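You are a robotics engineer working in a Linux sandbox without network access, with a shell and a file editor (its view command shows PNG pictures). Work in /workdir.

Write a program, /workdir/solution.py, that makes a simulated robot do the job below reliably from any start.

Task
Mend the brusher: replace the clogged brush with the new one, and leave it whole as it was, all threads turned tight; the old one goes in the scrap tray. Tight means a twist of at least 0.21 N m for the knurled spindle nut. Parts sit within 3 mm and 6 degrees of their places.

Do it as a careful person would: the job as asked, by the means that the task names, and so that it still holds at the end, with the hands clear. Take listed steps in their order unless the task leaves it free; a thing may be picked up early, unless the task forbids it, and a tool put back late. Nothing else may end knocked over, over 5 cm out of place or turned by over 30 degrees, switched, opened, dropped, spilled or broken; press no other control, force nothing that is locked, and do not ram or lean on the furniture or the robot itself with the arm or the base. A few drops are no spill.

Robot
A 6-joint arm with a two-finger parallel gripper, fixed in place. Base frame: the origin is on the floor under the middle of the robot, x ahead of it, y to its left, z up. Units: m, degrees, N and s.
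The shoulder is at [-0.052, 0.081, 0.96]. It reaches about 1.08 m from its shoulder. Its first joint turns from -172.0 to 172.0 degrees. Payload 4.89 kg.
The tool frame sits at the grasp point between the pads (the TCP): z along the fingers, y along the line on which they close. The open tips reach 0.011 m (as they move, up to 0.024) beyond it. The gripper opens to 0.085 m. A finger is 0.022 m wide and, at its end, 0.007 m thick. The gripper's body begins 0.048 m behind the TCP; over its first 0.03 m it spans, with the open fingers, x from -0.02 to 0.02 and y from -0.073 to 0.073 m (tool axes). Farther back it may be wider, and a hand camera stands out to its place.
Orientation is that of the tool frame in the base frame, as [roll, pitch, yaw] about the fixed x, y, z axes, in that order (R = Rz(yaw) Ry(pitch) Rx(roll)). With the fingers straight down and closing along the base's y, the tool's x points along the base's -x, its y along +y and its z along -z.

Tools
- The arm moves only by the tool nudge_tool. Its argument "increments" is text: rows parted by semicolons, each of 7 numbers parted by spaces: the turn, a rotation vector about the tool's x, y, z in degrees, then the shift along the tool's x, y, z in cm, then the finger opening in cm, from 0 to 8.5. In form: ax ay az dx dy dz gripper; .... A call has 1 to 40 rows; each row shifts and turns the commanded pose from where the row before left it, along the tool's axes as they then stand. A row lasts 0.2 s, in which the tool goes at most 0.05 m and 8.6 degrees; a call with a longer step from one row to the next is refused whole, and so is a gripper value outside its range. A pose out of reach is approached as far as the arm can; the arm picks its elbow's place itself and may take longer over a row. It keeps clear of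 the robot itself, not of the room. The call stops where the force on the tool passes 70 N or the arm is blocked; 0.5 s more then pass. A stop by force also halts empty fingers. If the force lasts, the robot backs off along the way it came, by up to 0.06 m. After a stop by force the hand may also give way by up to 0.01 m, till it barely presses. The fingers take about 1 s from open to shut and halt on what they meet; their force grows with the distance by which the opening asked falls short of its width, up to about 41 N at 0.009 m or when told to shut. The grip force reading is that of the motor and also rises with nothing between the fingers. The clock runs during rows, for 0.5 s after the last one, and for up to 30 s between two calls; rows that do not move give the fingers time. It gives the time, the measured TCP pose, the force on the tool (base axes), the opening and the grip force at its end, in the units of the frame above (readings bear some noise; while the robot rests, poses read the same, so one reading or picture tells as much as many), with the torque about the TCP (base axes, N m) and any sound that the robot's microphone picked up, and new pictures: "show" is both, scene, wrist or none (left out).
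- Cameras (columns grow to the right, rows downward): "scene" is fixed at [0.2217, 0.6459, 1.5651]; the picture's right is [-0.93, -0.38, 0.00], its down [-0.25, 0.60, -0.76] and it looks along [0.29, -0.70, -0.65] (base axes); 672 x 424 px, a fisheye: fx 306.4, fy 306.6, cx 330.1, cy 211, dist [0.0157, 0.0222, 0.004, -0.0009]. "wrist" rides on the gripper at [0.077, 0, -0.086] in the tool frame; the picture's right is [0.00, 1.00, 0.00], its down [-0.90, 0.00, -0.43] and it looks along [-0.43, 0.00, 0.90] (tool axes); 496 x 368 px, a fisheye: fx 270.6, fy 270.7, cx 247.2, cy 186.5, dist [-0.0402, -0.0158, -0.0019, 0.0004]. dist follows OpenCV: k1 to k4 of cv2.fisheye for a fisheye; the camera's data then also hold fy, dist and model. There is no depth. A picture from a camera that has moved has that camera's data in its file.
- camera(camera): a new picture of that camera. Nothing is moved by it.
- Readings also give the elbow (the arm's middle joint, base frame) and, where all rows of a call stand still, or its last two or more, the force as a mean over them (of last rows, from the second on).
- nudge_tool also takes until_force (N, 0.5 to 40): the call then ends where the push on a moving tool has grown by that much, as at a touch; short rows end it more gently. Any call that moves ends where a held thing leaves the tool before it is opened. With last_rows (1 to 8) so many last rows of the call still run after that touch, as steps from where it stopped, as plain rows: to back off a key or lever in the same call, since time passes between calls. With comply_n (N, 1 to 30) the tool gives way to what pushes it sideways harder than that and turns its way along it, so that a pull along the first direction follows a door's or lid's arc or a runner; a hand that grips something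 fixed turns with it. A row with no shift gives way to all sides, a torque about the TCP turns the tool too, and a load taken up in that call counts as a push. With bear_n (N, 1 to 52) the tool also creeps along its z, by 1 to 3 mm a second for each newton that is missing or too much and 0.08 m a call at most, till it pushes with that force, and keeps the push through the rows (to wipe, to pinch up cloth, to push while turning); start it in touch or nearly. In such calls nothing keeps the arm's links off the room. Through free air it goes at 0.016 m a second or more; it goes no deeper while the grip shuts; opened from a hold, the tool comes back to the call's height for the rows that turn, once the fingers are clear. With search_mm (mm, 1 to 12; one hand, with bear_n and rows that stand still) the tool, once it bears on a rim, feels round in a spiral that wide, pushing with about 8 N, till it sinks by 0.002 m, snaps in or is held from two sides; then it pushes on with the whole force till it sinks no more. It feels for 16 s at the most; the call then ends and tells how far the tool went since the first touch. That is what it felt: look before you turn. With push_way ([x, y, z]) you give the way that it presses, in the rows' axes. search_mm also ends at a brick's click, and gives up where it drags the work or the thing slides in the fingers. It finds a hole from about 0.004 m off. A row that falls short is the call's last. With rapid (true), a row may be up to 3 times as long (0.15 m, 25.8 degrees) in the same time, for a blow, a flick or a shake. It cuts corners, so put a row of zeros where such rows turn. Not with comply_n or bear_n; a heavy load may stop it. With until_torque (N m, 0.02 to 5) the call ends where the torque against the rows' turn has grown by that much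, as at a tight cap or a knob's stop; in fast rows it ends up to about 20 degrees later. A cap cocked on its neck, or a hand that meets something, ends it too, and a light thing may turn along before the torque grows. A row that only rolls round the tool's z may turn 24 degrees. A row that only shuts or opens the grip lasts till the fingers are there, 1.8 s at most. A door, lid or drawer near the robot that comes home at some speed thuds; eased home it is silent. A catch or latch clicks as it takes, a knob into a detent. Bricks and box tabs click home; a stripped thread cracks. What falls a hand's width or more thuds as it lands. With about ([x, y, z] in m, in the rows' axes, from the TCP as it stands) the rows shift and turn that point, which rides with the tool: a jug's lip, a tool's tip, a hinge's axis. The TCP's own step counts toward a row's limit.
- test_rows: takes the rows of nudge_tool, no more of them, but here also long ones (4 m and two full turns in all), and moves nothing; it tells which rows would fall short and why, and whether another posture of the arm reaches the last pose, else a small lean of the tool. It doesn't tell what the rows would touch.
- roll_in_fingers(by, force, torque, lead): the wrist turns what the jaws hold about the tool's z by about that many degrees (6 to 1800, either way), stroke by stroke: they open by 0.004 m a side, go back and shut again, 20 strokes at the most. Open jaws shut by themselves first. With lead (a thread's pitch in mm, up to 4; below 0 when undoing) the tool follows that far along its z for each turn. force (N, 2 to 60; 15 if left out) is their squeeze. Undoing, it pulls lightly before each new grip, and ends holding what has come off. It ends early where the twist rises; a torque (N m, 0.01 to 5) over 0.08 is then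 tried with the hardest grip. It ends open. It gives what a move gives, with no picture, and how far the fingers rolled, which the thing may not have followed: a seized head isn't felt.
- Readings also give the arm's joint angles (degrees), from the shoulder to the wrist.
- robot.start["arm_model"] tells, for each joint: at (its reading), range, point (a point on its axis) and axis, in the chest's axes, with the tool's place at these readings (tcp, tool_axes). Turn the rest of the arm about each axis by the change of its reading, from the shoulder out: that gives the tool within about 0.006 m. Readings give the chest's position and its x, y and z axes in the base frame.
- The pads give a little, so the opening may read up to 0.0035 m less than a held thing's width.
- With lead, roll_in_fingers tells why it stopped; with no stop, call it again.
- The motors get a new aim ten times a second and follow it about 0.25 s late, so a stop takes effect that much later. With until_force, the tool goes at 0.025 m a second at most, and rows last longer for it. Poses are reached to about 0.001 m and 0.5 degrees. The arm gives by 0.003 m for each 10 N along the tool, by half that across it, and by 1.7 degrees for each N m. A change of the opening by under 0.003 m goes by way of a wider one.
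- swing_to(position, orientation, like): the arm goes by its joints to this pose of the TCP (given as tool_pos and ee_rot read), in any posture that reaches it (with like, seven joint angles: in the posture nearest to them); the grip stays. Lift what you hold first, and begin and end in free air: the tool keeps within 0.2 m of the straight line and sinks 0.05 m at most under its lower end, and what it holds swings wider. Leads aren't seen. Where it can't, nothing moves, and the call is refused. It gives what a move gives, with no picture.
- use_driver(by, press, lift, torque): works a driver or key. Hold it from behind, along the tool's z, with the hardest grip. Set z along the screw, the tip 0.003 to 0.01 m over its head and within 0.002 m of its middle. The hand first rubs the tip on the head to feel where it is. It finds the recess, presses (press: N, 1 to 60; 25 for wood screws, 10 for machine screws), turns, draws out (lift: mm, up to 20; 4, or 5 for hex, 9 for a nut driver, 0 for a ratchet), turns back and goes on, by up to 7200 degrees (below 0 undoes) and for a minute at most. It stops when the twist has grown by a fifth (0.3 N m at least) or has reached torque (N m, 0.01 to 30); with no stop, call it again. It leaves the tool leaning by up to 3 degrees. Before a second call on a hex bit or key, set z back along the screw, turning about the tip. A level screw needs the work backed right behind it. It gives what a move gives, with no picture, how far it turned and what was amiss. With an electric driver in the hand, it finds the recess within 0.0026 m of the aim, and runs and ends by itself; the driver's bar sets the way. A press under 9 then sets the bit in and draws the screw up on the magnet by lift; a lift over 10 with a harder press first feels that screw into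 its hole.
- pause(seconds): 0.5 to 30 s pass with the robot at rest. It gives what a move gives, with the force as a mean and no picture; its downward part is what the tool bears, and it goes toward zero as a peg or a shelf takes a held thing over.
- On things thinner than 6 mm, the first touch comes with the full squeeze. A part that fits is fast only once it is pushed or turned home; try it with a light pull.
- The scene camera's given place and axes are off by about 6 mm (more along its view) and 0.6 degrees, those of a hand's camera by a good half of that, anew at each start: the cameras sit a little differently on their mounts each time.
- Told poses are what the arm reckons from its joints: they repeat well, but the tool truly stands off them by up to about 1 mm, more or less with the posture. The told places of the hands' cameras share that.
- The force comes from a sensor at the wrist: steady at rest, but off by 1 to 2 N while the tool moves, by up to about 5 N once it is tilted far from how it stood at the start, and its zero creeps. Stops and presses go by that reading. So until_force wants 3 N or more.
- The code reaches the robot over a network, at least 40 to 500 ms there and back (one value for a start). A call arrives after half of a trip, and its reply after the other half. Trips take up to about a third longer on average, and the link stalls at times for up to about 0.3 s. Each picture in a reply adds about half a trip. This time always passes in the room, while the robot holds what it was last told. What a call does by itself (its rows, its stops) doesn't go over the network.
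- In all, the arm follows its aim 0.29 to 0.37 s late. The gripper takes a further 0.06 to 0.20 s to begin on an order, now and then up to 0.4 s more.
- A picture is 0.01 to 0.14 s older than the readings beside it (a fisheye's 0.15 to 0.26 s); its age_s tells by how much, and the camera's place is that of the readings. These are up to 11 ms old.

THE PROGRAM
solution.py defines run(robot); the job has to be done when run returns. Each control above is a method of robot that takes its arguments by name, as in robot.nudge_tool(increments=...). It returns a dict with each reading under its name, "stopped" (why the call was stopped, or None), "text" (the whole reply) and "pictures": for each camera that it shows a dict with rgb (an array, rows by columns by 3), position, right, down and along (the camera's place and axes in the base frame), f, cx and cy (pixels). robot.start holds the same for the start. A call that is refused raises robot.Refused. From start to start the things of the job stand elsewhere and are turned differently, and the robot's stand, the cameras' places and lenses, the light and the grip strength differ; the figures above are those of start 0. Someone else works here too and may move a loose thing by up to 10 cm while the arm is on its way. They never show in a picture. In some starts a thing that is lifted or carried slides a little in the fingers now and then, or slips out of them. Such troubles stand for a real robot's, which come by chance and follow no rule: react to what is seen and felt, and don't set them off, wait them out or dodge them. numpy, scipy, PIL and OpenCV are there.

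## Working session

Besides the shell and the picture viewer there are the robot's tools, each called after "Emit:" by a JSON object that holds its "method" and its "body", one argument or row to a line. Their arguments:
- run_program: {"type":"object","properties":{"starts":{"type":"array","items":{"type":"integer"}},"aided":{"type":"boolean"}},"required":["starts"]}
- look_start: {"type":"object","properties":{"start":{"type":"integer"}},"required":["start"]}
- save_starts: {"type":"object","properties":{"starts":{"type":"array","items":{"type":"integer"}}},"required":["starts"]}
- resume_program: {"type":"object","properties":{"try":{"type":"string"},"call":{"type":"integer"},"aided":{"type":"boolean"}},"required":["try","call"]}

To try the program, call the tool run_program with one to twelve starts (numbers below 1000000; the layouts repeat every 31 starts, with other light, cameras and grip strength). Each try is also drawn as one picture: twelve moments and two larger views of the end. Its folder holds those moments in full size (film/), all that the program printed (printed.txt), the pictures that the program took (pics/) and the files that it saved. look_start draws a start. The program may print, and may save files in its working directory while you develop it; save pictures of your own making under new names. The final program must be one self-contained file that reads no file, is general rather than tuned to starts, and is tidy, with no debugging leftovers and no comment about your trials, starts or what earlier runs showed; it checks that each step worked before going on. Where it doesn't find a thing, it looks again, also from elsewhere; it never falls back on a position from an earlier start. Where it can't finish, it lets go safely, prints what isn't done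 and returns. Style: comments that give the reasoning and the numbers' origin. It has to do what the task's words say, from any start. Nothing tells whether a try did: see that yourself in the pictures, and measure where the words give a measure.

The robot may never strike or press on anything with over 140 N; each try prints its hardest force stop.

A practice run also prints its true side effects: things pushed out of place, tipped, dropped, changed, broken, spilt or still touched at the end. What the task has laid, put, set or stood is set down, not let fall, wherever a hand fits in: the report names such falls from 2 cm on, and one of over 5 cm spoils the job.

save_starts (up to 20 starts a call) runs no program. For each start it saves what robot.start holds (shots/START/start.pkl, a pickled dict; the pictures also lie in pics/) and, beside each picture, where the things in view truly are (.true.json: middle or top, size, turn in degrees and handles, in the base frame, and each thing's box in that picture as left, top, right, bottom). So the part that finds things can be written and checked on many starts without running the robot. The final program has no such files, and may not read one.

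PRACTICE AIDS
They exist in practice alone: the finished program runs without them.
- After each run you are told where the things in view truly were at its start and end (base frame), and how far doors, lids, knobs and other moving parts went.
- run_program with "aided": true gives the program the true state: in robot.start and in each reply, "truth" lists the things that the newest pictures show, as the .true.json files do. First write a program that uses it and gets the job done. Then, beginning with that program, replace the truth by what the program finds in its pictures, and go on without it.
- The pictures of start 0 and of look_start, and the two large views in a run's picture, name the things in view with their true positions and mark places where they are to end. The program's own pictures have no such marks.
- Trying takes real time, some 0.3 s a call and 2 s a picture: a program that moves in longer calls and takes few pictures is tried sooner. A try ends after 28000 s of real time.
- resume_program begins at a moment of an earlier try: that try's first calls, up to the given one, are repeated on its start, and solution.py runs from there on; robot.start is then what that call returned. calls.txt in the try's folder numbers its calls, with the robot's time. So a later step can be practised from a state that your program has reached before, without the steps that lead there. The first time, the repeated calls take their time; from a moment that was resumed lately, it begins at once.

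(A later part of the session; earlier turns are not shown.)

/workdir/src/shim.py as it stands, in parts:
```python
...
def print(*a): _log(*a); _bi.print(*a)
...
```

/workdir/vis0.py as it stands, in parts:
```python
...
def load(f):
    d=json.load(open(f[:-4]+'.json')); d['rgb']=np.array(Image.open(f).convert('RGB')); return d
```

```bash
cd /workdir && sed -n 430,900p src/main.py
```

```text
    def fingers(self, opening):
        self.opening = opening
        self._follow([(self.aim, self.aim_axes)])

    def holds(self, part):
        return self.opening < part.width and abs(self.reading["finger_gap"] - part.width) < 0.004

    def wait(self, seconds):
        self.reading = self.robot.pause(seconds=seconds)

    def look(self, picture=None):
        """A view through the wrist camera, with the hand masked. The boxes trace its outline in the pictures."""
        view = View(picture or self.robot.camera(camera="wrist")["pictures"]["wrist"])
        view.told_place = self.place + self.to_camera @ view.told_axes    # so that eye and hand share one frame
        view.remount(self.mount)
        inner = self.reading["finger_gap"] / 2 - 0.002
        tip = TIP + 0.001 - 0.012 * ramp(inner, 0.022, 0.04)
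        boxes = [corners((-0.035, 0.035), (-0.04, 0.04), (-0.085, -0.072))]
        for side in (-1, 1):
            boxes.append(corners((-0.012, 0.012), (side * inner, side * (inner + 0.013)), (tip - 0.045, tip)))
            boxes.append(np.vstack([corners((-0.02, 0.02), (side * inner, side * (inner + 0.028)), (tip - 0.052,)),
                                    corners((-0.02, 0.02), (side * 0.015, side * 0.075), (-0.08,))]))
        for box in boxes:
            view.hide(self.place + box @ self.axes.T)
        return view


# ---------------------------------------------------------------- the job

class Job:
    def __init__(self, robot):
        self.robot, self.arm = robot, Arm(robot)
        self.spindle = None                     # the middle of its tip
        self.stack = [OLD_BRUSH, FLANGE, NUT]   # what is on the spindle
        self.seen = {}                          # where each loose part lay last
        self.tray = None
        self.held = None
        self.in_hand = None                     # the held part's top in the tool frame
        self.held_tilt = 0.0                    # the hand's tilt at which the held part is level

    @property
    def bench(self):
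        return self.spindle[2] - NUT_OVER_BENCH

    @property
    def outward(self):
        return self.arm.outward(self.spindle)

    def seat(self, part):
        return self.spindle - part.seat * UP

    def near_spindle(self, ahead, left):
        """A place on the bench, as the robot sees it from the spindle."""
        return at_height(self.spindle + ahead * way(self.outward) + left * way(self.outward + 90), self.bench)

    # ---- finding the spindle

    def spot_brusher(self):
        """Yield rough places of the nut: first from the start's pictures, then from a look round."""
        arm, pictures = self.arm, self.robot.start["pictures"]
        home = arm.place
        yield find_brusher(arm.look(pictures["wrist"]))
        yield find_brusher(View(pictures["scene"]))
        # Drawn in to 0.45 from the robot's axis, the hand can turn and tilt clear of the room.
        lookout = home - max(apart(home, arm.base) - 0.45, 0) * way(arm.outward(home))
        for turn in (0, 45, 90, -45, -90):
            arm.move(lookout)
            arm.move(lookout, arm.outward(lookout) + turn, 15)
            yield find_brusher(arm.look())
            yield find_brusher(View(self.robot.camera(camera="scene")["pictures"]["scene"]))

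    def solve_spindle(self, sightings, height=None):
        """Fit the spindle's place and the camera's mount to all sightings (view, pixel, its error in px).
        Returns the worst miss in units of those errors."""
        spread = np.array([0.003] * 3 + [np.radians(0.35)] * 3)    # the mount's stated error

        def misses(x):
            out = [x[3:] / spread, [0.0 if height is None else (x[2] - height) / 0.0003]]
            for view, pixel, error in sightings:
                view.remount(x[3:])
                out.append((view.project(x[:3]) - pixel) / error)
            return np.concatenate(out)

        fit = least_squares(misses, np.r_[self.spindle, self.arm.mount], x_scale=0.001)
        self.spindle, self.arm.mount = fit.x[:3], fit.x[3:]
        return abs(fit.fun).max()

    def measure_spindle(self, rough, height):
        """Close in on the nut and measure it. Returns whether all that was seen and felt agrees."""
        arm, self.spindle, sightings = self.arm, rough, []
        heading = self.outward
        # Two views from the start's height, which is known to be free, give the distance.
        for side in (-0.08, 0.08):
            arm.move(arm.within_reach(at_height(self.near_spindle(-0.11, side), height)), heading, 0, speed=0.15)
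            view = arm.look()
            top = find_brusher(view)
            if top is None:
                return False
            sightings.append((view, view.project(top), 3.0))
            self.spindle = top
        if self.solve_spindle(sightings) > 3:
            return False
        # A mounting error turns with the hand and the spindle doesn't: three headings tell them apart.
        sightings = []
        for over, turn in ((0.11, 0), (0.11, -120), (HOVER, -120), (HOVER, 120), (HOVER, 0)):
            arm.move(arm.within_reach(self.spindle + over * UP))
            arm.turn_to(heading + turn)
            arm.wait(0.5)
            view = arm.look()
            top = find_part(view, NUT, self.spindle, 0.03)
            if top is None:
                return False
            sightings.append((view, view.project(top), 0.8))
            if len(sightings) > 1:
                self.solve_spindle(sightings)
        # Only a touch tells the nut's height from the camera's.
        arm.fingers(0.0)
        arm.move(self.spindle + (TIP + 0.015) * UP, heading, 0)
        touched = arm.feel(self.spindle[2] + TIP - 0.015)
        worst = self.solve_spindle(sightings, arm.place[2] - TIP) if touched else np.inf
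        arm.move(self.spindle + TRAVEL * UP)
        arm.fingers(OPEN)
        return worst < 4

    def find_spindle(self):
        height = self.arm.place[2]
        for rough in self.spot_brusher():
            if rough is not None:
                if self.measure_spindle(rough, height):
                    return
                self.arm.mount = np.zeros(6)
                self.arm.move(at_height(self.arm.within_reach(at_height(self.arm.place, height)), height))
        raise GaveUp("the brusher was not found")

    # ---- finding loose things

    def rise(self):
        """Straight up to the travelling height."""
        arm, z = self.arm, self.spindle[2] + TRAVEL
        if arm.aim[2] < z - 0.002:
            arm.move(at_height(arm.aim, z), speed=0.1)

    def go_over(self, place, heading, tilt=0.0):
        self.rise()
        self.arm.move(at_height(place, self.spindle[2] + TRAVEL), heading, tilt)
        self.check_held()

    def look_down(self, place):
        """A view from the travelling height with `place` in its middle, and the held part masked."""
        arm = self.arm
        lookout = arm.within_reach(at_height(place, self.spindle[2] + TRAVEL))
        self.go_over(lookout, arm.outward(lookout), self.held_tilt if self.held else 0.0)
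        view = arm.look()
        if self.held:
            top, rim = self.held_top(), (self.held.radius + 0.004) * way(np.arange(0.0, 360.0, 20.0))
            view.hide(np.vstack([top + rim / 2, top + rim - self.held.height / 2 * UP, top + rim - self.held.height * UP]))
        return view

    def lookouts(self, last):
        """Where a thing was last, then a tour of the bench on both sides of the brusher."""
        tour = [self.near_spindle(ahead, left) for ahead, left in
                ((-0.05, 0.0), (0.0, -0.2), (-0.15, -0.2), (-0.18, 0.0), (-0.15, 0.2), (0.0, 0.2), (0.0, 0.35), (0.0, -0.33))]
        return tour if last is None else [last] + sorted(tour, key=lambda place: apart(place, last))

    def floor_under(self, place):
        in_tray = self.tray is not None and self.tray.beyond_rim(place) < 0
        return self.bench + TRAY_FLOOR * in_tray

    def spot_loose(self, view, part, middle, within):
        top = find_part(view, part, at_height(middle, self.floor_under(middle) + part.height), within)
        if top is not None and self.floor_under(top) != self.floor_under(middle):
            top = find_part(view, part, at_height(top, self.floor_under(top) + part.height), 0.01)
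        # What shows farther back than this is a drawing on the leaflet.
        return None if top is None or (top - self.spindle) @ way(self.outward) > 0.17 else top

    def find_loose(self, part):
        for place in self.lookouts(self.seen.get(part)):
            top = self.spot_loose(self.look_down(place), part, place, 0.3)
            if top is not None:
                self.seen[part] = top
                return top
        raise GaveUp(f"the {part.name} was not found")

    def find_tray(self):
        for place in self.lookouts(self.tray and self.tray.middle):
            tray = find_tray(self.look_down(place), at_height(place, self.bench), 0.35)
            if tray is not None:
                self.tray = tray
                return tray
        raise GaveUp("the scrap tray was not found")

    def free_spot(self, part):
        """Bare bench near the brusher, on the robot's side, with room for the part and the open fingers."""
        for ahead, left in ((-0.11, 0.0), (-0.11, -0.15), (-0.11, 0.15)):
            middle = self.near_spindle(ahead, left)
            grid, room = bare_bench(self.look_down(middle), middle, 0.25)
            for other, place in self.seen.items():    # flange and pale bristles pass for bench
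                if other is not part:
                    room = np.minimum(room, apart(grid, place) - other.radius)
            distance = apart(grid, self.spindle)
            usable = (room > part.radius + 0.03) & (distance > 0.12) & ((grid - self.spindle) @ way(self.outward) < 0)
            if usable.any():
                merit = np.where(usable, np.minimum(room, part.radius + 0.05) - 0.3 * distance, -np.inf)
                return grid[np.unravel_index(merit.argmax(), merit.shape)]
        raise GaveUp(f"no free place for the {part.name}")

    # ---- handling

    def clearance(self, place, heading, tilt, part):
        """The least distance from the hand's outline to the brusher, the tray's rim and the other parts."""
        finger = part.width / 2 + 0.016
        outline = np.vstack([corners((-0.011, 0.011), (-finger, finger), (TIP, 0.0)),                  # fingers
                             corners((-0.02, 0.0, 0.02), (-0.055, 0.055), (-0.02,)),                   # knuckles
                             corners((-0.02, 0.0, 0.02), (-0.073, 0.073), (-0.048,)),                  # linkage
                             corners((-0.058, 0.1), (-0.025, 0.0, 0.025), (-0.08,))])                  # housing, camera
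        points = place + outline @ tool_axes(heading, tilt).T
        posts = [(self.spindle, radius, self.spindle[2] - depth)                                       # stack, body, plate
                 for radius, depth in ((0.037, 0.0), (0.058, 0.06), (0.075, NUT_OVER_BENCH - 0.01))]
        posts += [(top, other.radius, top[2]) for other, top in self.seen.items() if other is not part]
        gaps = [np.maximum(apart(points, middle) - radius, points[:, 2] - top) for middle, radius, top in posts]
        if self.tray is not None:
            gaps.append(np.maximum(abs(self.tray.beyond_rim(points)), points[:, 2] - self.bench - TRAY_HEIGHT))
        return np.min(gaps)

    def posture(self, top, part, tilts=(0, 4, 8, 12, 16)):
        """Heading and tilt for handling a part at `top`: in reach, clear, and as upright and outward as may be."""
        place, outward = top + part.hold * UP, self.arm.outward(top)
        options = [(max(0.02 - self.clearance(place, outward + turn, tilt, part), 0) + 0.0015 * tilt + 0.00005 * abs(turn),
                    outward + turn, tilt)
                   for tilt in tilts for turn in range(-135, 136, 15)
                   if self.arm.reaches(at_height(top, self.spindle[2] + TRAVEL), outward + turn, tilt)]
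        if not options or self.clearance(place, *min(options)[1:], part) < 0:
            raise GaveUp(f"the hand can't get at the {part.name}'s place")
        return min(options)[1:]

    def held_top(self):
        return self.arm.place + self.arm.axes @ self.in_hand

    def check_held(self):
        if self.held and not self.arm.holds(self.held):
            raise Mishap(f"the {self.held.name} slipped out")

    def grasp(self, part, top, heading, tilt=0.0):
        """From just above the part: go down round it and shut the fingers."""
        arm = self.arm
        place = top + (part.hold + 0.011 * np.sin(np.radians(tilt))) * UP - part.hold * np.tan(np.radians(tilt)) * way(heading)
        arm.fingers(part.width + 0.016)
        arm.move(at_height(place, top[2] + TIP + 0.008), heading, tilt)
        if arm.feel(place[2], 5.0, 0.003) and arm.place[2] > place[2] + 0.002:
            raise Mishap(f"the fingers met something on the way down to the {part.name}")
        arm.fingers(part.width - SQUEEZE)
        if not arm.holds(part):
            raise Mishap(f"the fingers missed the {part.name}")
        self.held, self.held_tilt = part, tilt
        self.in_hand = arm.axes.T @ (top - arm.place) * [1, 0, 1]    # the shutting fingers centre it along y

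    def release(self):
        self.arm.fingers(self.held.width + 0.016)
        self.held = None
        self.rise()
        self.arm.fingers(OPEN)

    def pick_up(self, part):
        """Take a loose part, looking again from over it and from close by, as it may just have been moved."""
        arm = self.arm
        top = self.find_loose(part)
        heading, tilt = self.posture(top, part)
        self.go_over(top, heading, tilt)
        for z in (self.spindle[2] + TRAVEL, top[2] + HOVER):
            if z < arm.aim[2] - 0.01:
                arm.fingers(part.width + 0.025)
                arm.move(at_height(top, z), heading, tilt, speed=0.1)
            top = self.spot_loose(arm.look(), part, top, 0.012)
            if top is None:
                raise Mishap(f"the {part.name} is no longer where it was")
        self.seen[part] = top
        self.grasp(part, top, heading, tilt)
        self.rise()
        self.check_held()

    def set_down(self, spot):
        """Lower the held part onto the surface at `spot` until it bears, and let go."""
        arm, part = self.arm, self.held
        top = spot + part.height * UP
        heading, tilt = self.posture(top, part, [self.held_tilt])
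        place = top - tool_axes(heading, tilt) @ self.in_hand
        self.go_over(place, heading, tilt)
        arm.move(at_height(place, spot[2] + TIP + TRAY_HEIGHT + 0.015), heading, tilt, speed=0.1)
        self.check_held()
        if not arm.feel(place[2] - 0.008) or arm.place[2] > place[2] + 0.012:
            raise Mishap(f"the {part.name} didn't come down where it should")
        self.check_held()
        self.seen[part] = top
        self.release()

    def park(self):
        self.set_down(self.free_spot(self.held))

    # ---- taking apart

    def pulls_free(self):
        """Pull the held nut up by 0.003: on the thread it stays, and the arm gives instead."""
        arm = self.arm
        start, before = arm.aim, arm.place[2]
        arm._follow([(start + min(k, 2) * 0.0015 * UP, arm.aim_axes) for k in range(1, 5)])
        free = arm.place[2] - before > 0.0015
        if not free:
            arm._follow([(start, arm.aim_axes)] * 2)
        return free

    def stroke(self, angle, **options):
        """Turn the nut, following its pitch. Returns whether the stroke was cut short."""
        stopped = self.arm.roll(angle, angle / 360 * PITCH, **options)
        if stopped and "torque" not in stopped:
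            raise Mishap(stopped)
        return bool(stopped)

    def fresh_grip(self, heading):
        """Let go of the threaded nut, wind the wrist back and grip again, square and on the spindle's axis."""
        arm = self.arm
        arm.fingers(NUT.width + 0.012)
        arm.turn_to(heading)
        arm.move(at_height(self.spindle, arm.aim[2]), heading, 0)
        arm.fingers(NUT.width - SQUEEZE)
        if not arm.holds(NUT):
            raise Mishap("the fingers missed the nut")

    def unscrew(self):
        for _ in range(12):    # the thread is 6 turns long, which makes 8 strokes
            self.stroke(-2 * SWING)
            if self.pulls_free():
                return
            self.fresh_grip(self.outward - SWING)
        raise GaveUp("the nut doesn't come off")

    def take_off(self, part):
        arm = self.arm
        heading = self.outward - SWING * (part is NUT)
        self.go_over(self.spindle, self.outward)
        if colour_fit(arm.look(), part, self.seat(part)) < 0.5:
            raise Mishap(f"the {part.name} doesn't show on the spindle")
        arm.turn_to(heading)
        self.grasp(part, self.seat(part), heading)
        if part is NUT:
            self.unscrew()
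        if arm.feel(self.spindle[2] + part.hold + part.height + 0.01, 20.0, 0.004):
            raise Mishap(f"the {part.name} sticks on the spindle")
        self.stack.remove(part)
        self.rise()
        self.check_held()

    def remove(self, part):
        """Nut and flange go on the bench."""
        if part in self.stack:
            self.take_off(part)
        if self.held:
            self.park()
        self.find_loose(part)

    def scrap(self, part):
        """The old brush goes in the tray."""
        if part in self.stack:
            self.take_off(part)
        elif not self.held and self.floor_under(self.find_loose(part)) == self.bench:
            self.pick_up(part)
        if self.held:
            self.find_tray()
            self.set_down(self.find_tray().middle + TRAY_FLOOR * UP)
        if self.find_tray().beyond_rim(self.find_loose(part)) > 0.005 - part.radius:
            raise Mishap(f"the {part.name} is not in the tray")

    # ---- putting together

    def bring_over_spindle(self, part, heading):
        """Hold the part level and true over the spindle, and return the TCP's place for it to sit on the tip."""
        arm = self.arm
        if not self.held:
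            self.pick_up(part)
        self.go_over(self.spindle, self.outward, self.held_tilt)
        arm.move(arm.aim, heading, self.held_tilt)
        expected = self.held_top()
        view = arm.look()
        matches = match_rings(view, part, expected, 0.012)
        top = centre_on_edges(view, part, matches[0][1]) if matches else None
        print("INHAND", part.name, [round(float(m), 2) for m, t in matches[:2]], top is not None and np.round((top - expected) @ arm.axes * 1000, 1)[:2])
        if self.held_tilt or top is None or apart(top, expected) > 0.004:
            self.park()
            raise Mishap(f"the {part.name} needs a fresh grip")
        self.in_hand = arm.axes.T @ (top - arm.place)
        place = self.spindle + part.height * UP - tool_axes(heading) @ self.in_hand
        for over in (0.012, 0.008):
            arm.move(place + over * UP, heading, 0)
        self.check_held()
        return place

    def fit(self, part):
        """Slide brush or flange down the spindle to its seat."""
        arm = self.arm
        place = self.bring_over_spindle(part, self.outward)
        seated = place[2] - part.height - part.seat
        arm.feel(seated - 0.005, 5.0)
        self.check_held()
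        if abs(arm.place[2] - seated) > 0.0025:
            raise Mishap(f"the {part.name} stops {1000 * (arm.place[2] - seated):.0f} mm over its seat")
        self.stack.append(part)
        del self.seen[part]
        self.release()
        if colour_fit(arm.look(), part, self.seat(part)) < 0.5:
            raise Mishap(f"the {part.name} doesn't show on the spindle")

    def screw_on(self, part):
        arm = self.arm
        heading = self.outward + SWING
        place = self.bring_over_spindle(NUT, heading)
        seated = place[2] - NUT.height
        arm.feel(place[2] - 0.01)
        self.check_held()
        self.stroke(2 * SWING)
        if self.pulls_free():
            raise Mishap("the nut doesn't take the thread")
        self.stack.append(NUT)
        del self.seen[NUT]
        for _ in range(12):
            self.fresh_grip(heading)
            if self.stroke(2 * SWING, step=24.0 if arm.place[2] > seated + 0.003 else 8.0, until_torque=0.12):
                break
        self.tighten()
        self.release()

    def tighten(self):
        arm = self.arm
        self.fresh_grip(self.outward + SWING)
        twists = []
        while len(twists) < 30 and sum(twist >= 0.33 for twist in twists) < 2:
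            self.stroke(4.0)
            twists.append(arm.reading["ft_torque"][2])
        print("TWISTS", twists)

    # ---- the whole

    def recover(self, part):
        arm = self.arm
        arm.wait(1.0)
        if self.held and not arm.holds(self.held):
            self.seen[self.held] = at_height(arm.place, self.bench + self.held.height)
            self.held = None
        if not self.held:
            arm.fingers(part.width + 0.016)
        self.rise()
        if not self.held:
            arm.fingers(OPEN)

    def keep_trying(self, step, part):
        for _ in range(8):
            try:
                return step(part)
            except Mishap as mishap:
                print(f"Trying again: {mishap}.")
                self.recover(part)
        raise GaveUp(f"too many mishaps with the {part.name}")

    def do(self):
        self.find_spindle()
        self.find_loose(NEW_BRUSH)
        self.find_tray()
        for step, part in ((self.remove, NUT), (self.remove, FLANGE), (self.scrap, OLD_BRUSH),
                           (self.fit, NEW_BRUSH), (self.fit, FLANGE), (self.screw_on, NUT)):
            self.keep_trying(step, part)
        self.look_down(self.near_spindle(-0.1, 0.0))
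```

```bash
cd /workdir && cat src/shim.py && cat tmp/replay.py && cat tmp/raw.py && cat vis0.py | head -60 && cat mont.py && ls runs | tail -50
```

```text
# ======================= practice shim (not part of the final program)
import traceback as _tb, pickle as _pk
import builtins as _bi
_F = open('log.txt', 'w')
def _log(*a): _bi.print(*a, file=_F, flush=True)
def print(*a): _log(*a); _bi.print(*a)
_NAMES = {'knurled spindle nut': 'nut', 'clamp flange': 'fl', 'clogged brush': 'old', 'new brush': 'new', 'scrap tray': 'tray'}
class _Robot:
    def __init__(s, r): s.r = r; s.start = r.start; s.Refused = r.Refused; s.n = 0; s.t = 0; s.last = r.start; s.truth = {}
    def __getattr__(s, name):
        f = getattr(s.r, name)
        def g(**k):
            s.n += 1
            out = f(**k)
            if 'tool_pos' in out: s.last = out
            r = s.last
            if name == 'camera':
                ch = []
                for t in out.get('truth', []):
                    if t['name'] in _NAMES:
                        v = (t.get('centre') or t.get('top'), t.get('yaw'), t.get('tilt'))
                        if s.truth.get(t['name']) != v: ch.append(f"{_NAMES[t['name']]} {v[0]} y{v[1]} t{v[2]}")
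                        s.truth[t['name']] = v
                _log(f"  #{s.n} pic", '; '.join(ch))
            else:
                o = {a: b for a, b in k.items() if a != 'increments'}
                snd = [l for l in out['text'].split('\n') if 'sound' in l or 'heard' in l or 'micro' in l]
                _log(f"  #{s.n} t={r['clock']} n={k.get('increments', '').count(';') + 1} {o or ''} p={r['tool_pos']} e={r['ee_rot']} F={r['force']} T={r['ft_torque']} g={r['finger_gap']}/{r['finger_force']} j6={r['joint angles'][-1]}", (out['stopped'] or '')[:110], snd or '')
            return out
        return g
def _short(x):
    if isinstance(x, Part): return x.name
    if isinstance(x, Tray): return f'tray{np.round(x.middle, 4)}'
    if isinstance(x, np.ndarray): return str(np.round(x, 4))
    if isinstance(x, (float, np.floating)): return f'{x:.4f}'
    if isinstance(x, tuple): return '(' + ','.join(map(_short, x)) + ')'
    if isinstance(x, (View, list, Job)): return ''
    return str(x)
def _trace(owner, name, pre=False):
    f = getattr(owner, name) if not isinstance(owner, dict) else owner[name]
    def g(*a, **k):
        if pre: _log('>>', name, *map(_short, a))
        out = f(*a, **k)
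        if not pre: _log('<<', name, *map(_short, a), '->', _short(out))
        if name == 'solve_spindle': _log('   spindle', np.round(a[0].spindle, 4), 'mount', np.round(a[0].arm.mount[:3] * 1000, 1), np.round(np.degrees(a[0].arm.mount[3:]), 2))
        return out
    if isinstance(owner, dict): owner[name] = g
    else: setattr(owner, name, g)
for _n in ('find_brusher', 'find_part', 'find_tray'): _trace(globals(), _n)
for _n in ('solve_spindle', 'posture', 'free_spot', 'pulls_free'): _trace(Job, _n)
for _n in ('remove', 'scrap', 'fit', 'screw_on', 'tighten', 'pick_up', 'set_down', 'recover', 'grasp', 'take_off', 'bring_over_spindle'):
    if hasattr(Job, _n): _trace(Job, _n, True)
_run = run
def run(robot):
    r = _Robot(robot)
    try: _run(r); print('END clock', r.last['clock'], 'calls', r.n)
    except Exception: print('CRASH', _tb.format_exc())
import sys,re,glob,json,numpy as np,pickle
sys.path[:0]=['/workdir','/workdir/src']
import main
from main import *
from vis0 import load
from mont import mont
def frames(run):
    """yield dict(call,file,arm,view,lines after)"""
    import os
    L=open(f'/workdir/runs/{run}/'+('log.txt' if os.path.exists(f'/workdir/runs/{run}/log.txt') else 'printed.txt')).read().split('\n')
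    fs=sorted(glob.glob(f'/workdir/runs/{run}/pics/*.png')); fs=[f for f in fs if not f.split('/')[-1].startswith('000_')]
    st=int(run.split('start')[1])%31
    class R: start=pickle.load(open(f'/workdir/shots/{st}/start.pkl','rb'))
    R.start=dict(R.start); R.start['pictures']={'wrist':load(f'/workdir/runs/{run}/pics/000_wrist.png')}
    arm=Arm(R); k=0; spindle=None
    for i,l in enumerate(L):
        m=re.search(r'p=(\[.*?\]) e=(\[.*?\]).* g=([\d.]+)',l)
        if m: arm.reading={'tool_pos':eval(m[1]),'ee_rot':eval(m[2]),'finger_gap':float(m[3])}
        m=re.match(r'   spindle \[(.*?)\] mount \[(.*?)\] \[(.*?)\]',l)
        if m: spindle=np.array(m[1].split(),float); arm.mount=np.r_[np.array(m[2].split(),float)/1000,np.radians(np.array(m[3].split(),float))]
        m=re.match(r'\s+#(\d+) pic',l)
        if m:
            f=fs[k];k+=1
            if 'wrist' in f: yield dict(call=int(m[1]),file=f,arm=arm,get=lambda f=f: arm.look(load(f)),line=l,next=L[i+1],spindle=spindle)
PARTS={p.name:p for p in (NUT,FLANGE,OLD_BRUSH,NEW_BRUSH)}
import numpy as np
from scipy.spatial.transform import Rotation
def show(tag,r):
    print(tag,r['clock'],r['tool_pos'],r['ee_rot'],'F',r['force'],'T',r['ft_torque'],r['finger_gap'],'|',r['stopped'],'|',[l for l in r['text'].split('\n') if not l.split(':')[0] in ('clock','tool_pos','ee_rot','force','ft_torque','finger_gap','finger_force','joint angles','elbow','chest position','chest axes') and not l.startswith('stopped')])
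def rows(n,rz=0,dx=0,dy=0,dz=0,g=2.3): return '; '.join([f'0 0 {rz} {dx} {dy} {dz} {g}']*n)
import numpy as np, cv2, pickle, json, glob
from PIL import Image
class View:
    def __init__(s,pic):
        s.rgb=pic['rgb'].astype(np.float32); s.c=np.array(pic['position'],float)
        A=np.array([pic['right'],pic['down'],pic['along']],float)
        u,_,vt=np.linalg.svd(A); s.A=u@vt
        s.f=np.array([pic['f'],pic['fy']]); s.o=np.array([pic['cx'],pic['cy']]); s.k=np.array(pic['dist'])
    def proj(s,P):
        q=(P-s.c)@s.A.T; r=np.hypot(q[...,0],q[...,1])+1e-12; t=np.arctan2(r,q[...,2]); t2=t*t
        td=t*(1+t2*(s.k[0]+t2*(s.k[1]+t2*(s.k[2]+t2*s.k[3]))))
        return q[...,:2]*(td/r)[...,None]*s.f+s.o
    def top(s,c,half,res):
        g=np.arange(-half,half+res/2,res); X,Y=np.meshgrid(c[0]+g,c[1]+g)
        uv=s.proj(np.stack([X,Y,np.full_like(X,c[2])],-1)).astype(np.float32)
        return cv2.remap(s.rgb,uv[...,0],uv[...,1],cv2.INTER_CUBIC)
def load(f):
    d=json.load(open(f[:-4]+'.json')); d['rgb']=np.array(Image.open(f).convert('RGB')); return d
import sys
from PIL import Image, ImageDraw
def mont(files,out,cols,scale=1.0,labels=None):
    ims=[Image.open(f).convert('RGB') if isinstance(f,str) else Image.fromarray(f) for f in files]
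    w=int(max(i.width for i in ims)*scale);h=int(max(i.height for i in ims)*scale)
    rows=(len(ims)+cols-1)//cols
    M=Image.new('RGB',(w*cols,h*rows))
    for k,i in enumerate(ims):
        i=i.resize((int(i.width*scale),int(i.height*scale)),Image.LANCZOS)
        ImageDraw.Draw(i).text((3,3),str(labels[k]) if labels else str(k),fill=(255,255,0))
        M.paste(i,((k%cols)*w,(k//cols)*h))
    M.save(out)
if __name__=='__main__':
    mont(sys.argv[4:],sys.argv[1],int(sys.argv[2]),float(sys.argv[3]))
002_start1
004_start0
005_start0
006_start0
007_start0
008_start0
009_start0
010_start0
011_start1
011_start10
011_start13
011_start15
011_start18
011_start2
011_start21
011_start4
011_start5
011_start6
011_start8
011_start9
012_start0
013_start0
013_start1
014_start0
014_start1
014_start13
015_start0
015_start1
015_start2
015_start3
016_start10
016_start11
016_start12
016_start13
016_start14
016_start15
016_start4
016_start5
016_start6
016_start7
016_start8
016_start9
017_start11
018_start7
019_start7
020_start12
```

```bash
cd /workdir && ls runs/015_start2/pics | tail -30 | tr '\n' ' '; ls runs/016_start13/pics | tail -12 | tr '\n' ' '; ls runs/016_start4/pics | tail -6 | tr '\n' ' '; tail -45 runs/015_start2/log.txt | cut -c1-220; ls runs/015_start2
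```

```text
023_wrist.json 023_wrist.png 028_wrist.json 028_wrist.png 037_wrist.json 037_wrist.png 039_wrist.json 039_wrist.png 041_wrist.json 041_wrist.png 118_wrist.json 118_wrist.png 128_wrist.json 128_wrist.png 130_wrist.json 130_wrist.png 132_wrist.json 132_wrist.png 135_wrist.json 135_wrist.png 137_wrist.json 137_wrist.png 139_wrist.json 139_wrist.png 142_wrist.json 142_wrist.png 144_wrist.json 144_wrist.png 147_wrist.json 147_wrist.png 269_wrist.json 269_wrist.png 272_wrist.json 272_wrist.png 275_wrist.json 275_wrist.png 284_wrist.json 284_wrist.png 286_wrist.json 286_wrist.png 290_wrist.json 290_wrist.png 207_wrist.json 207_wrist.png 210_wrist.json 210_wrist.png 222_wrist.json 222_wrist.png   #91 t=158.5 n=4 {'until_force': 20.0} p=[0.7413, 0.4587, 0.9194] e=[-179.9, 0.2, -5.5] F=[0.0, -0.4, -1.2] T=[0.05, 0.01, -0.01] g=0.0316/38.5 j6=-150.0  
  #92 t=160.1 n=4  p=[0.7412, 0.4585, 0.9418] e=[180.0, 0.2, -5.5] F=[0.4, -0.2, -0.8] T=[0.03, 0.06, 0.0] g=0.0316/38.7 j6=-150.0  
  #93 t=167.0 n=31  p=[0.6401, 0.4128, 0.9418] e=[-179.9, 0.2, -155.4] F=[0.3, -0.4, -1.5] T=[0.06, 0.05, 0.01] g=0.0316/38.7 j6=0.0  
  #94 pic nut [0.641, 0.413, 0.924] y49.0 t0; tray [0.578, 0.554, 0.744] y-28.0 tNone; tray [0.578, 0.554, 0.755] y-28.0 t0
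<< free_spot  spindle nut -> [0.6528 0.3691 0.7396]
>> set_down  [0.6528 0.3691 0.7396]
<< posture  [0.6528 0.3691 0.7566] spindle nut  -> (20.8504,0.0000)
  #95 t=168.8 n=4  p=[0.6533, 0.3695, 0.9422] e=[179.9, -0.2, -158.9] F=[0.1, -0.4, -1.0] T=[0.06, 0.02, 0.0] g=0.0316/38.5 j6=-0.3  
  #96 t=171.6 n=9  p=[0.6528, 0.3695, 0.8085] e=[-179.9, 0.1, -159.4] F=[0.3, -0.1, -0.1] T=[0.0, 0.04, 0.0] g=0.018/0.0 j6=0.3 stopped in row 9: the held thing left the tool; the commanded pose is now the measured one 
Trying again: stopped in row 9: the held thing left the tool; the commanded pose is now the measured one.
>> recover  spindle nut
  #97 t=173.2 n=1 {'seconds': 1.0} p=[0.6528, 0.3695, 0.8085] e=[-179.9, 0.1, -159.4] F=[0.4, -0.2, -0.1] T=[0.02, 0.04, -0.01] g=0.018/0.0 j6=0.3  
  #98 t=174.6 n=1  p=[0.6528, 0.3695, 0.8085] e=[-179.9, 0.1, -159.4] F=[0.0, -0.3, -0.3] T=[0.05, 0.0, 0.0] g=0.0467/0.0 j6=0.3  
  #99 t=177.1 n=9  p=[0.6528, 0.3694, 0.9424] e=[-179.9, 0.1, -159.4] F=[0.2, 0.1, 0.1] T=[-0.01, 0.03, 0.0] g=0.0467/0.1 j6=0.3  
  #100 t=178.7 n=1  p=[0.6528, 0.3694, 0.9424] e=[-179.9, 0.1, -159.4] F=[0.2, 0.2, -0.3] T=[-0.03, 0.03, -0.01] g=0.0853/0.1 j6=0.3  
>> remove  spindle nut
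  #101 t=180.0 n=3  p=[0.6528, 0.3694, 0.9424] e=[-179.9, 0.1, -159.4] F=[0.3, 0.1, -0.1] T=[-0.01, 0.04, -0.02] g=0.0853/0.1 j6=0.3  
  #102 pic nut [0.652, 0.42, 0.755] y-151.0 t90; tray [0.578, 0.554, 0.744] y-28.0 tNone; tray [0.578, 0.554, 0.755] y-28.0 t0
<< find_part  spindle nut [0.6528 0.3695 0.7566] 0.3000 -> None
  #103 t=182.3 n=5  p=[0.5769, 0.3834, 0.943] e=[179.9, -0.1, -155.3] F=[0.7, -0.1, -0.5] T=[0.0, 0.1, 0.0] g=0.0853/0.0 j6=-0.2  
  #104 pic tray [0.578, 0.554, 0.744] y-28.0 tNone; tray [0.578, 0.554, 0.755] y-28.0 t0
<< find_part  spindle nut [0.5771 0.3839 0.7566] 0.3000 -> None
  #105 t=184.8 n=7  p=[0.6953, 0.4384, 0.9426] e=[179.9, -0.1, -155.3] F=[0.3, -0.1, -0.4] T=[0.01, 0.04, -0.02] g=0.0853/0.0 j6=-0.1  
  #106 pic tray [0.578, 0.554, 0.744] y-28.0 tNone; tray [0.578, 0.554, 0.755] y-28.0 t0
<< find_part  spindle nut [0.6953 0.438  0.7566] 0.3000 -> None
  #107 t=188.1 n=10  p=[0.6872, 0.2147, 0.9426] e=[-179.9, 0.1, -172.5] F=[0.4, -0.1, -0.2] T=[0.02, 0.05, 0.0] g=0.0853/0.0 j6=-0.3  
  #108 pic tray [0.578, 0.554, 0.744] y-28.0 tNone; tray [0.578, 0.554, 0.755] y-28.0 t0
<< find_part  spindle nut [0.6876 0.2146 0.7566] 0.3000 -> None
  #109 t=190.9 n=8  p=[0.8238, 0.2765, 0.9423] e=[-180.0, 0.2, -169.7] F=[0.0, -0.3, -0.5] T=[0.05, 0.0, 0.0] g=0.0853/0.1 j6=0.2  
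  #110 pic tray [0.578, 0.554, 0.744] y-28.0 tNone; tray [0.578, 0.554, 0.755] y-28.0 t0
<< find_part  spindle nut [0.824  0.277  0.7566] 0.3000 -> None
  #111 t=195.6 n=17  p=[0.5222, 0.5781, 0.9436] e=[-180.0, 0.1, -139.0] F=[0.4, 0.1, -0.7] T=[0.0, 0.04, 0.0] g=0.0853/0.1 j6=-0.1  
  #112 pic tray [0.578, 0.554, 0.744] y-28.0 tNone; tray [0.578, 0.554, 0.755] y-28.0 t0
<< find_part  spindle nut [0.5212 0.5783 0.7606] 0.3000 -> None
  #113 t=198.2 n=7  p=[0.6574, 0.6406, 0.9424] e=[179.8, 0.0, -141.7] F=[-0.1, -0.5, -0.2] T=[0.07, -0.01, -0.02] g=0.0853/0.1 j6=-0.2  
  #114 pic tray [0.578, 0.554, 0.744] y-28.0 tNone; tray [0.578, 0.554, 0.755] y-28.0 t0
<< find_part  spindle nut [0.6576 0.6407 0.7566] 0.3000 -> [0.8243 0.7209 0.7566]
  #115 t=203.4 n=20  p=[0.8776, 0.1589, 0.9428] e=[179.9, 0.0, -178.3] F=[0.0, 0.0, -0.6] T=[0.0, 0.0, 0.01] g=0.0853/0.1 j6=0.0  
  #116 pic tray [0.578, 0.554, 0.744] y-28.0 tNone
<< find_part  spindle nut [0.8781 0.1588 0.7566] 0.3000 -> None
  #117 t=209.4 n=24  p=[0.5487, 0.7257, 0.9419] e=[-179.7, -0.2, -132.8] F=[0.5, -0.2, -0.4] T=[0.04, 0.08, 0.0] g=0.0853/0.0 j6=0.1  
  #118 pic tray [0.578, 0.554, 0.755] y-28.0 t0
<< find_part  spindle nut [0.5952 0.7771 0.7566] 0.3000 -> [0.8527 0.7013 0.7566]
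Not done: the spindle nut was not found.
END clock 209.4 calls 118
calls.txt
film
film.png
log.txt
pics
printed.txt
solution.py
```

View /workdir/start0/pics/000_scene.png

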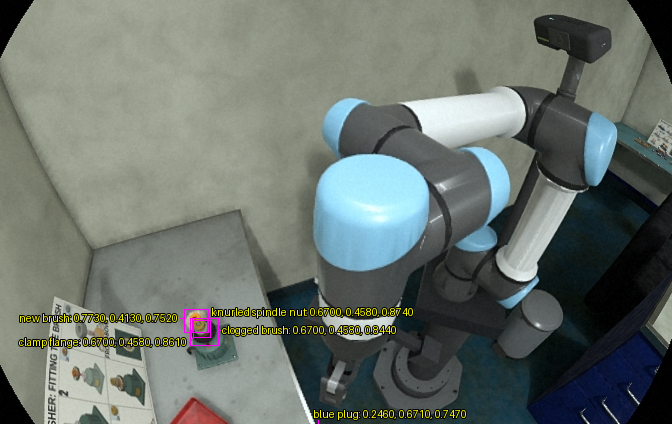

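```bash
cd /workdir && python3 mont.py tmp/m.png 3 1.0 runs/015_start2/pics/128_wrist.png runs/015_start2/pics/130_wrist.png runs/015_start2/pics/132_wrist.png runs/016_start13/pics/286_wrist.png runs/016_start13/pics/290_wrist.png runs/016_start4/pics/222_wrist.png; grep -n "pic\|Trying\|Not done" runs/016_start13/log.txt | tail -14 | cut -c1-200;  grep -n "pic\|Trying\|Not done" runs/016_start4/log.txt | tail -6 | cut -c1-200
```

```text
327:  #218 pic 
331:  #221 pic 
337:Trying again: the fingers met something on the way down to the new brush.
345:>> pick_up  new brush
347:  #230 pic 
351:  #232 pic 
355:  #235 pic 
361:Trying again: the fingers met something on the way down to the new brush.
369:>> pick_up  new brush
371:  #244 pic 
375:  #246 pic 
379:  #249 pic 
385:Trying again: the fingers met something on the way down to the new brush.
391:Not done: too many mishaps with the new brush.
245:  #172 pic 
249:  #175 pic 
258:Trying again: stopped in row 12: the held thing left the tool; the commanded pose is now the measured one.
265:>> pick_up  new brush
267:  #186 pic new [0.804, 0.39, 0.755] y-153.0 t8; tray [0.627, 0.667, 0.755] y-31.0 t0
269:Not done: the hand can't get at the new brush's place.
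```

View /workdir/tmp/m.png

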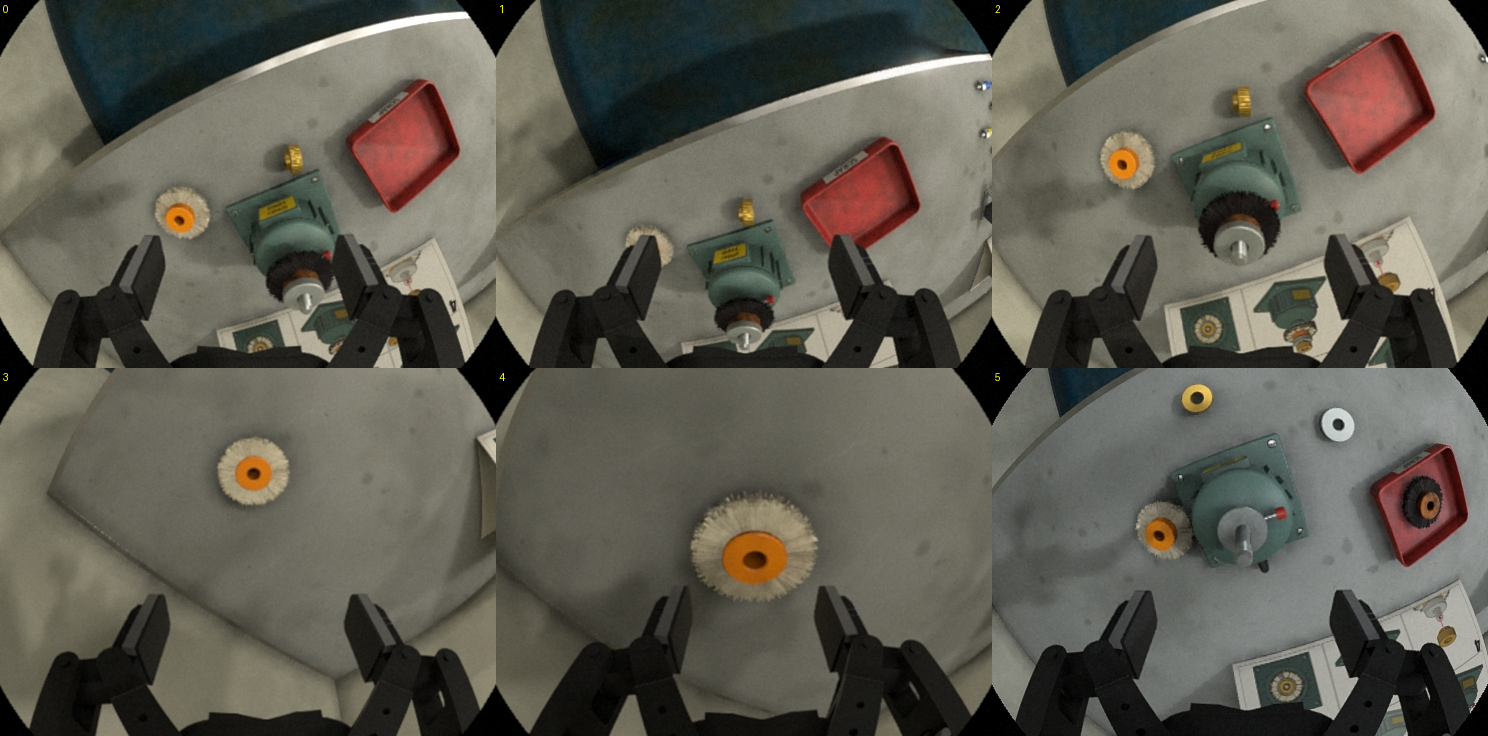

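```bash
cd /workdir && grep -n " pic .*new" runs/016_start13/log.txt | cut -c1-200 | tail -4; for r in 017_start11 018_start7 019_start7 020_start12; do echo == $r; cut -c1-330 runs/$r/printed.txt | grep -i "bear\|search\|sank\|stroke\|pull" | head -7; done; python3 -c "
import json,glob
print(json.dumps(json.load(open(glob.glob('shots/0/*wrist*.true.json')[0] if glob.glob('shots/0/*wrist*.true.json') else glob.glob('shots/0/pics/*.true.json')[0])))[:1500])"; ls shots/0 shots/0/pics; nproc
```

```text
4:  #2 pic new [0.866, 0.183, 0.752] y-28.0 t0; fl [0.706, 0.423, 0.861] y-45.0 t0; nut [0.706, 0.423, 0.874] y-45.0 t0; old [0.706, 0.423, 0.844] y-45.0 t0; tray [0.58, 0.568, 0.744] y-65.0 tNone
227:  #160 pic new [0.974, 0.142, 0.752] y-152.0 t180
== 017_start11
search 307.6 [0.7051, 0.493, 0.8691] [-179.8, 0.4, -151.6] F [0.6, 0.2, 1.0] T [0.01, 0.07, 0.0] 0.0346 | stopped in row 3: it sank and bears again, or is held from two sides; the commanded pose is now the measured one | ['mean force: [0.01, -0.35, 4.95]', "joints allow a turn about the tool's z of: [170.0, -170.0]", 'the tool w
search 330.5 [0.7051, 0.494, 0.8694] [-179.4, 0.1, -151.8] F [-0.1, -0.4, 1.4] T [0.02, 0.07, -0.02] 0.0346 | stopped in row 3: it sank and bears again, or is held from two sides; the commanded pose is now the measured one | ['mean force: [-1.0, -0.25, 7.97]', "joints allow a turn about the tool's z of: [170.0, -170.0]", 'the to
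search 346.9 [0.7051, 0.4939, 0.8692] [-179.8, 0.4, -151.7] F [0.2, -0.4, 1.6] T [0.04, 0.09, 0.01] 0.0346 | stopped in row 3: it sank and bears again, or is held from two sides; the commanded pose is now the measured one | ['mean force: [-0.15, -1.36, 4.08]', "joints allow a turn about the tool's z of: [170.0, -170.0]", 'the to
search 380.3 [0.7059, 0.4935, 0.8691] [180.0, 0.0, -151.3] F [-8.5, -7.2, 11.8] T [-0.08, 0.14, -0.01] 0.0346 | None | ['mean force: [1.65, -1.0, 6.77]', "joints allow a turn about the tool's z of: [170.0, -170.0]", 'the tool went since the first touch: [0.0014, 0.0001, -0.0001]']
== 018_start7
bear 375.4 [0.6704, 0.4586, 0.903] [179.9, 0.1, -3.1] F [-0.4, 0.0, 4.1] Tz 0.01 |  []
pull 381.0 [0.6701, 0.4584, 0.901] [179.9, 0.0, 57.0] F [-1.0, -0.6, -4.9] Tz 0.04 | stopped in row 5: the force on the tool changed by []
pull 386.6 [0.6707, 0.4585, 0.9128] [179.9, 0.0, 19.9] F [0.0, -0.1, -1.2] Tz 0.01 |  []
bear 396.2 [0.6714, 0.4586, 0.9065] [179.8, 0.2, -3.0] F [-4.9, -2.3, 6.7] Tz 0.02 |  []
pull 402.0 [0.6703, 0.4581, 0.9006] [-179.8, 0.1, 56.7] F [-2.8, -1.4, 0.1] Tz 0.05 | stopped in row 5: the force on the tool changed by []
pull 407.2 [0.6722, 0.4584, 0.9118] [-179.9, 0.1, 19.8] F [-0.4, 0.0, -1.0] Tz 0.0 |  []
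bear 417.3 [0.6702, 0.4582, 0.9017] [179.9, -0.2, -2.9] F [0.7, 3.6, 7.0] Tz 0.0 |  []
== 019_start7
== 020_start12
{"time_s": 0.0, "things": [{"name": "new brush", "centre": [0.773, 0.413, 0.752], "size": [0.071, 0.071, 0.024], "yaw": -49.0, "tilt": 0, "foot_top_z": [0.74, 0.764], "box": [201, 290, 215, 308]}, {"name": "clamp flange", "centre": [0.67, 0.458, 0.861], "size": [0.04, 0.038, 0.01], "yaw": -45.0, "tilt": 0, "foot_top_z": [0.856, 0.866], "box": [218, 302, 236, 313]}, {"name": "knurled spindle nut", "centre": [0.67, 0.458, 0.874], "size": [0.032, 0.03, 0.017], "yaw": -45.0, "tilt": 0, "foot_top_z": [0.866, 0.883], "box": [220, 308, 235, 320]}, {"name": "clogged brush", "centre": [0.67, 0.458, 0.844], "size": [0.071, 0.071, 0.024], "yaw": -45.0, "tilt": 0, "foot_top_z": [0.832, 0.856], "box": [211, 290, 243, 311]}, {"name": "scrap tray", "top": [0.565, 0.684, 0.744], "size": [0.13, 0.11], "yaw": -6.0}, {"name": "blue plug", "centre": [0.246, 0.671, 0.747], "size": [0.014, 0.016, 0.044], "yaw": -45.0, "tilt": 90, "foot_top_z": [0.74, 0.754], "box": [326, 94, 346, 113]}]}
shots/0:
pics
start.pkl

shots/0/pics:
000_scene.json
000_scene.png
000_scene.true.json
000_wrist.json
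000_wrist.png
000_wrist.true.json
2
```

```bash
cd /workdir && cat tmp/t8.py | head -50; cat tmp/t9.py | head -40; cat runs/018_start7/printed.txt | cut -c1-260 | head -40
```

```text
from replay import *
import pickle
class R: start=pickle.load(open('/workdir/shots/0/start.pkl','rb'))
a=Arm(R); print(a.base,a.sideways,a.length,a.wrist_length,a.hand_length); print(R.start['arm_model'])
ims=[];lab=[]
for run in sorted(glob.glob('/workdir/runs/016_*'))+sorted(glob.glob('/workdir/runs/015_*')):
    run=run.split('/')[-1]
    fs=list(itertools.islice(((f['get'](),f['spindle'],f['arm']) for f in frames(run)),9)) if (itertools:=__import__('itertools')) else 0
    sp=fs[-1][1]; arm=fs[-1][2]; o=arm.outward(sp)
    x,y=np.meshgrid(np.arange(0.55,-0.6,-0.003),np.arange(0.45,-0.4,-0.003))
    g=at_height(sp,sp[2]-0.143)+y[...,None]*way(o)+x[...,None]*way(o+90)
    v=fs[0][0]; im=v.sample(v.rgb,g)*v.sample(v.clear,g)[...,None]
    v=fs[1][0]; im2=v.sample(v.rgb,g)*v.sample(v.clear,g)[...,None]; im=np.where(im.sum(2,keepdims=True)>0.3,im,im2)
    im=np.clip(im*170,0,255).astype(np.uint8)
    im[(abs(x+0.05)%0.1-0.05)**2+(abs(y+0.05)%0.1-0.05)**2<0.004**2]=(0,0,255)
    im[(x**2+y**2)<0.006**2]=(255,0,255)
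    im[abs(apart(g,arm.base)-0.9)<0.002]=(0,255,0)
    ims.append(im);lab.append(run)
mont(ims,'m.png',4,1,lab)
from replay import *
import inspect
src=inspect.getsource(main.centre_on_edges).replace('    return top','    return top,radii'); exec(src)
res={}
for run in sorted(glob.glob('/workdir/runs/016_*')):
    run=run.split('/')[-1]; last=None
    for fr in frames(run):
        arm=fr['arm']
        if fr['next'].startswith('INHAND'):
            part=[p for n,p in PARTS.items() if n in fr['next']][0]
            if part is last: continue
            last=part
            v=fr['get'](); mid=arm.place+arm.axes[:,2]*part.hold
            ms=match_rings(v,part,mid,0.012); t,r=centre_on_edges(v,part,ms[0][1])
            res.setdefault(part.name,[]).append(f"{run[9:]}: x{((t-mid)@arm.axes)[0]*1000:.1f} b{r[0]*1000:.2f} r{r[1]*1000:.2f}")
for k,v in res.items(): print(k,' | '.join(v))
start 370.4 [0.6708, 0.4587, 0.9168] [179.9, 0.1, -3.1] F [-0.2, 0.1, -0.7] Tz 0.01 |  []
--- 0 0 0
feel 373.9 [0.6707, 0.4587, 0.9066] [179.9, 0.0, -3.1] F [-1.4, -0.6, -0.8] Tz 0.0 | stopped in row 8: the force on the tool changed by []
bear 375.4 [0.6704, 0.4586, 0.903] [179.9, 0.1, -3.1] F [-0.4, 0.0, 4.1] Tz 0.01 |  []
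turn 379.1 [0.6701, 0.4584, 0.9009] [179.9, 0.0, 57.1] F [-1.2, -0.8, 6.9] Tz 0.04 |  []
pull 381.0 [0.6701, 0.4584, 0.901] [179.9, 0.0, 57.0] F [-1.0, -0.6, -4.9] Tz 0.04 | stopped in row 5: the force on the tool changed by []
back 384.9 [0.6704, 0.4584, 0.9028] [179.9, 0.0, 19.9] F [-0.1, -0.1, -0.7] Tz 0.0 |  []
pull 386.6 [0.6707, 0.4585, 0.9128] [179.9, 0.0, 19.9] F [0.0, -0.1, -1.2] Tz 0.01 |  []
--- 0.12 0 0
feel 394.7 [0.6715, 0.4584, 0.9067] [179.9, 0.1, -3.0] F [-0.3, 0.1, -0.4] Tz 0.01 | stopped in row 8: the force on the tool changed by []
bear 396.2 [0.6714, 0.4586, 0.9065] [179.8, 0.2, -3.0] F [-4.9, -2.3, 6.7] Tz 0.02 |  []
turn 400.0 [0.6703, 0.4581, 0.9006] [-179.8, 0.0, 56.8] F [-7.1, -4.1, 6.3] Tz 0.04 |  []
pull 402.0 [0.6703, 0.4581, 0.9006] [-179.8, 0.1, 56.7] F [-2.8, -1.4, 0.1] Tz 0.05 | stopped in row 5: the force on the tool changed by []
back 405.5 [0.6708, 0.4585, 0.9018] [-179.9, 0.3, 19.6] F [-3.4, -1.9, -0.9] Tz 0.01 |  []
pull 407.2 [0.6722, 0.4584, 0.9118] [-179.9, 0.1, 19.8] F [-0.4, 0.0, -1.0] Tz 0.0 |  []
--- -0.1 0.15 0
feel 415.7 [0.6702, 0.4583, 0.9017] [179.8, -0.1, -2.9] F [-0.1, 0.9, -0.2] Tz 0.02 | stopped in row 10: the force on the tool changed b []
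bear 417.3 [0.6702, 0.4582, 0.9017] [179.9, -0.2, -2.9] F [0.7, 3.6, 7.0] Tz 0.0 |  []
turn 421.1 [0.6703, 0.4583, 0.9001] [-180.0, 0.0, 57.0] F [0.8, 3.5, 7.3] Tz 0.04 |  []
pull 423.0 [0.6703, 0.4583, 0.9001] [-180.0, 0.0, 56.9] F [3.1, 2.4, -2.0] Tz 0.04 | stopped in row 5: the force on the tool changed by []
back 426.5 [0.67, 0.4578, 0.9018] [180.0, 0.0, 20.0] F [1.6, 4.3, -0.3] Tz 0.02 |  []
pull 428.2 [0.6701, 0.4569, 0.9123] [179.9, 0.2, 20.0] F [0.6, -0.1, -1.3] Tz 0.0 |  []
--- 0.25 0.1 0
feel 436.3 [0.6738, 0.4573, 0.9079] [179.9, 0.2, -3.2] F [-0.2, 0.1, 0.3] Tz 0.02 | stopped in row 8: the force on the tool changed by []
bear 437.8 [0.6738, 0.4573, 0.9079] [180.0, 0.2, -3.2] F [-1.4, -1.0, 7.7] Tz 0.02 |  []
turn 441.5 [0.6704, 0.4579, 0.9007] [-179.6, -0.1, 57.1] F [-10.7, -1.5, 6.5] Tz 0.05 |  []
pull 443.4 [0.6704, 0.4579, 0.9007] [-179.6, 0.0, 56.9] F [-0.6, -0.2, -0.6] Tz 0.02 | stopped in row 5: the force on the tool changed by []
back 446.9 [0.6701, 0.4582, 0.9021] [-179.8, 0.3, 19.8] F [-0.1, 0.2, -1.2] Tz 0.01 |  []
pull 448.6 [0.6705, 0.4583, 0.9118] [-179.8, 0.3, 20.2] F [0.1, -0.3, -1.5] Tz 0.01 |  []
--- 0.25 0.1 3
feel 456.6 [0.6732, 0.4576, 0.9078] [179.8, 0.1, -3.3] F [0.0, 0.0, 0.2] Tz 0.01 | stopped in row 8: the force on the tool changed by []
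bear 461.0 [0.6699, 0.4585, 0.9015] [180.0, 0.1, -2.9] F [-0.1, 0.6, 1.0] Tz 0.01 | stopped in row 4: it sank and bears again, or is h ['ouch: [-0.0031, 0.0009, -0.0064]']
turn 464.7 [0.6702, 0.4582, 0.8998] [180.0, 0.1, 56.9] F [-1.5, -0.7, 5.8] Tz 0.04 |  []
pull 466.6 [0.6702, 0.4582, 0.8998] [179.9, 0.1, 56.9] F [-1.2, -0.8, -5.4] Tz -0.02 | stopped in row 5: the force on the tool changed by []
back 470.2 [0.6702, 0.4586, 0.9017] [-180.0, 0.1, 20.0] F [0.0, 0.2, -1.3] Tz 0.0 |  []
pull 471.9 [0.6703, 0.4586, 0.9121] [-180.0, 0.1, 19.9] F [-0.6, -0.2, -1.4] Tz 0.0 |  []
```

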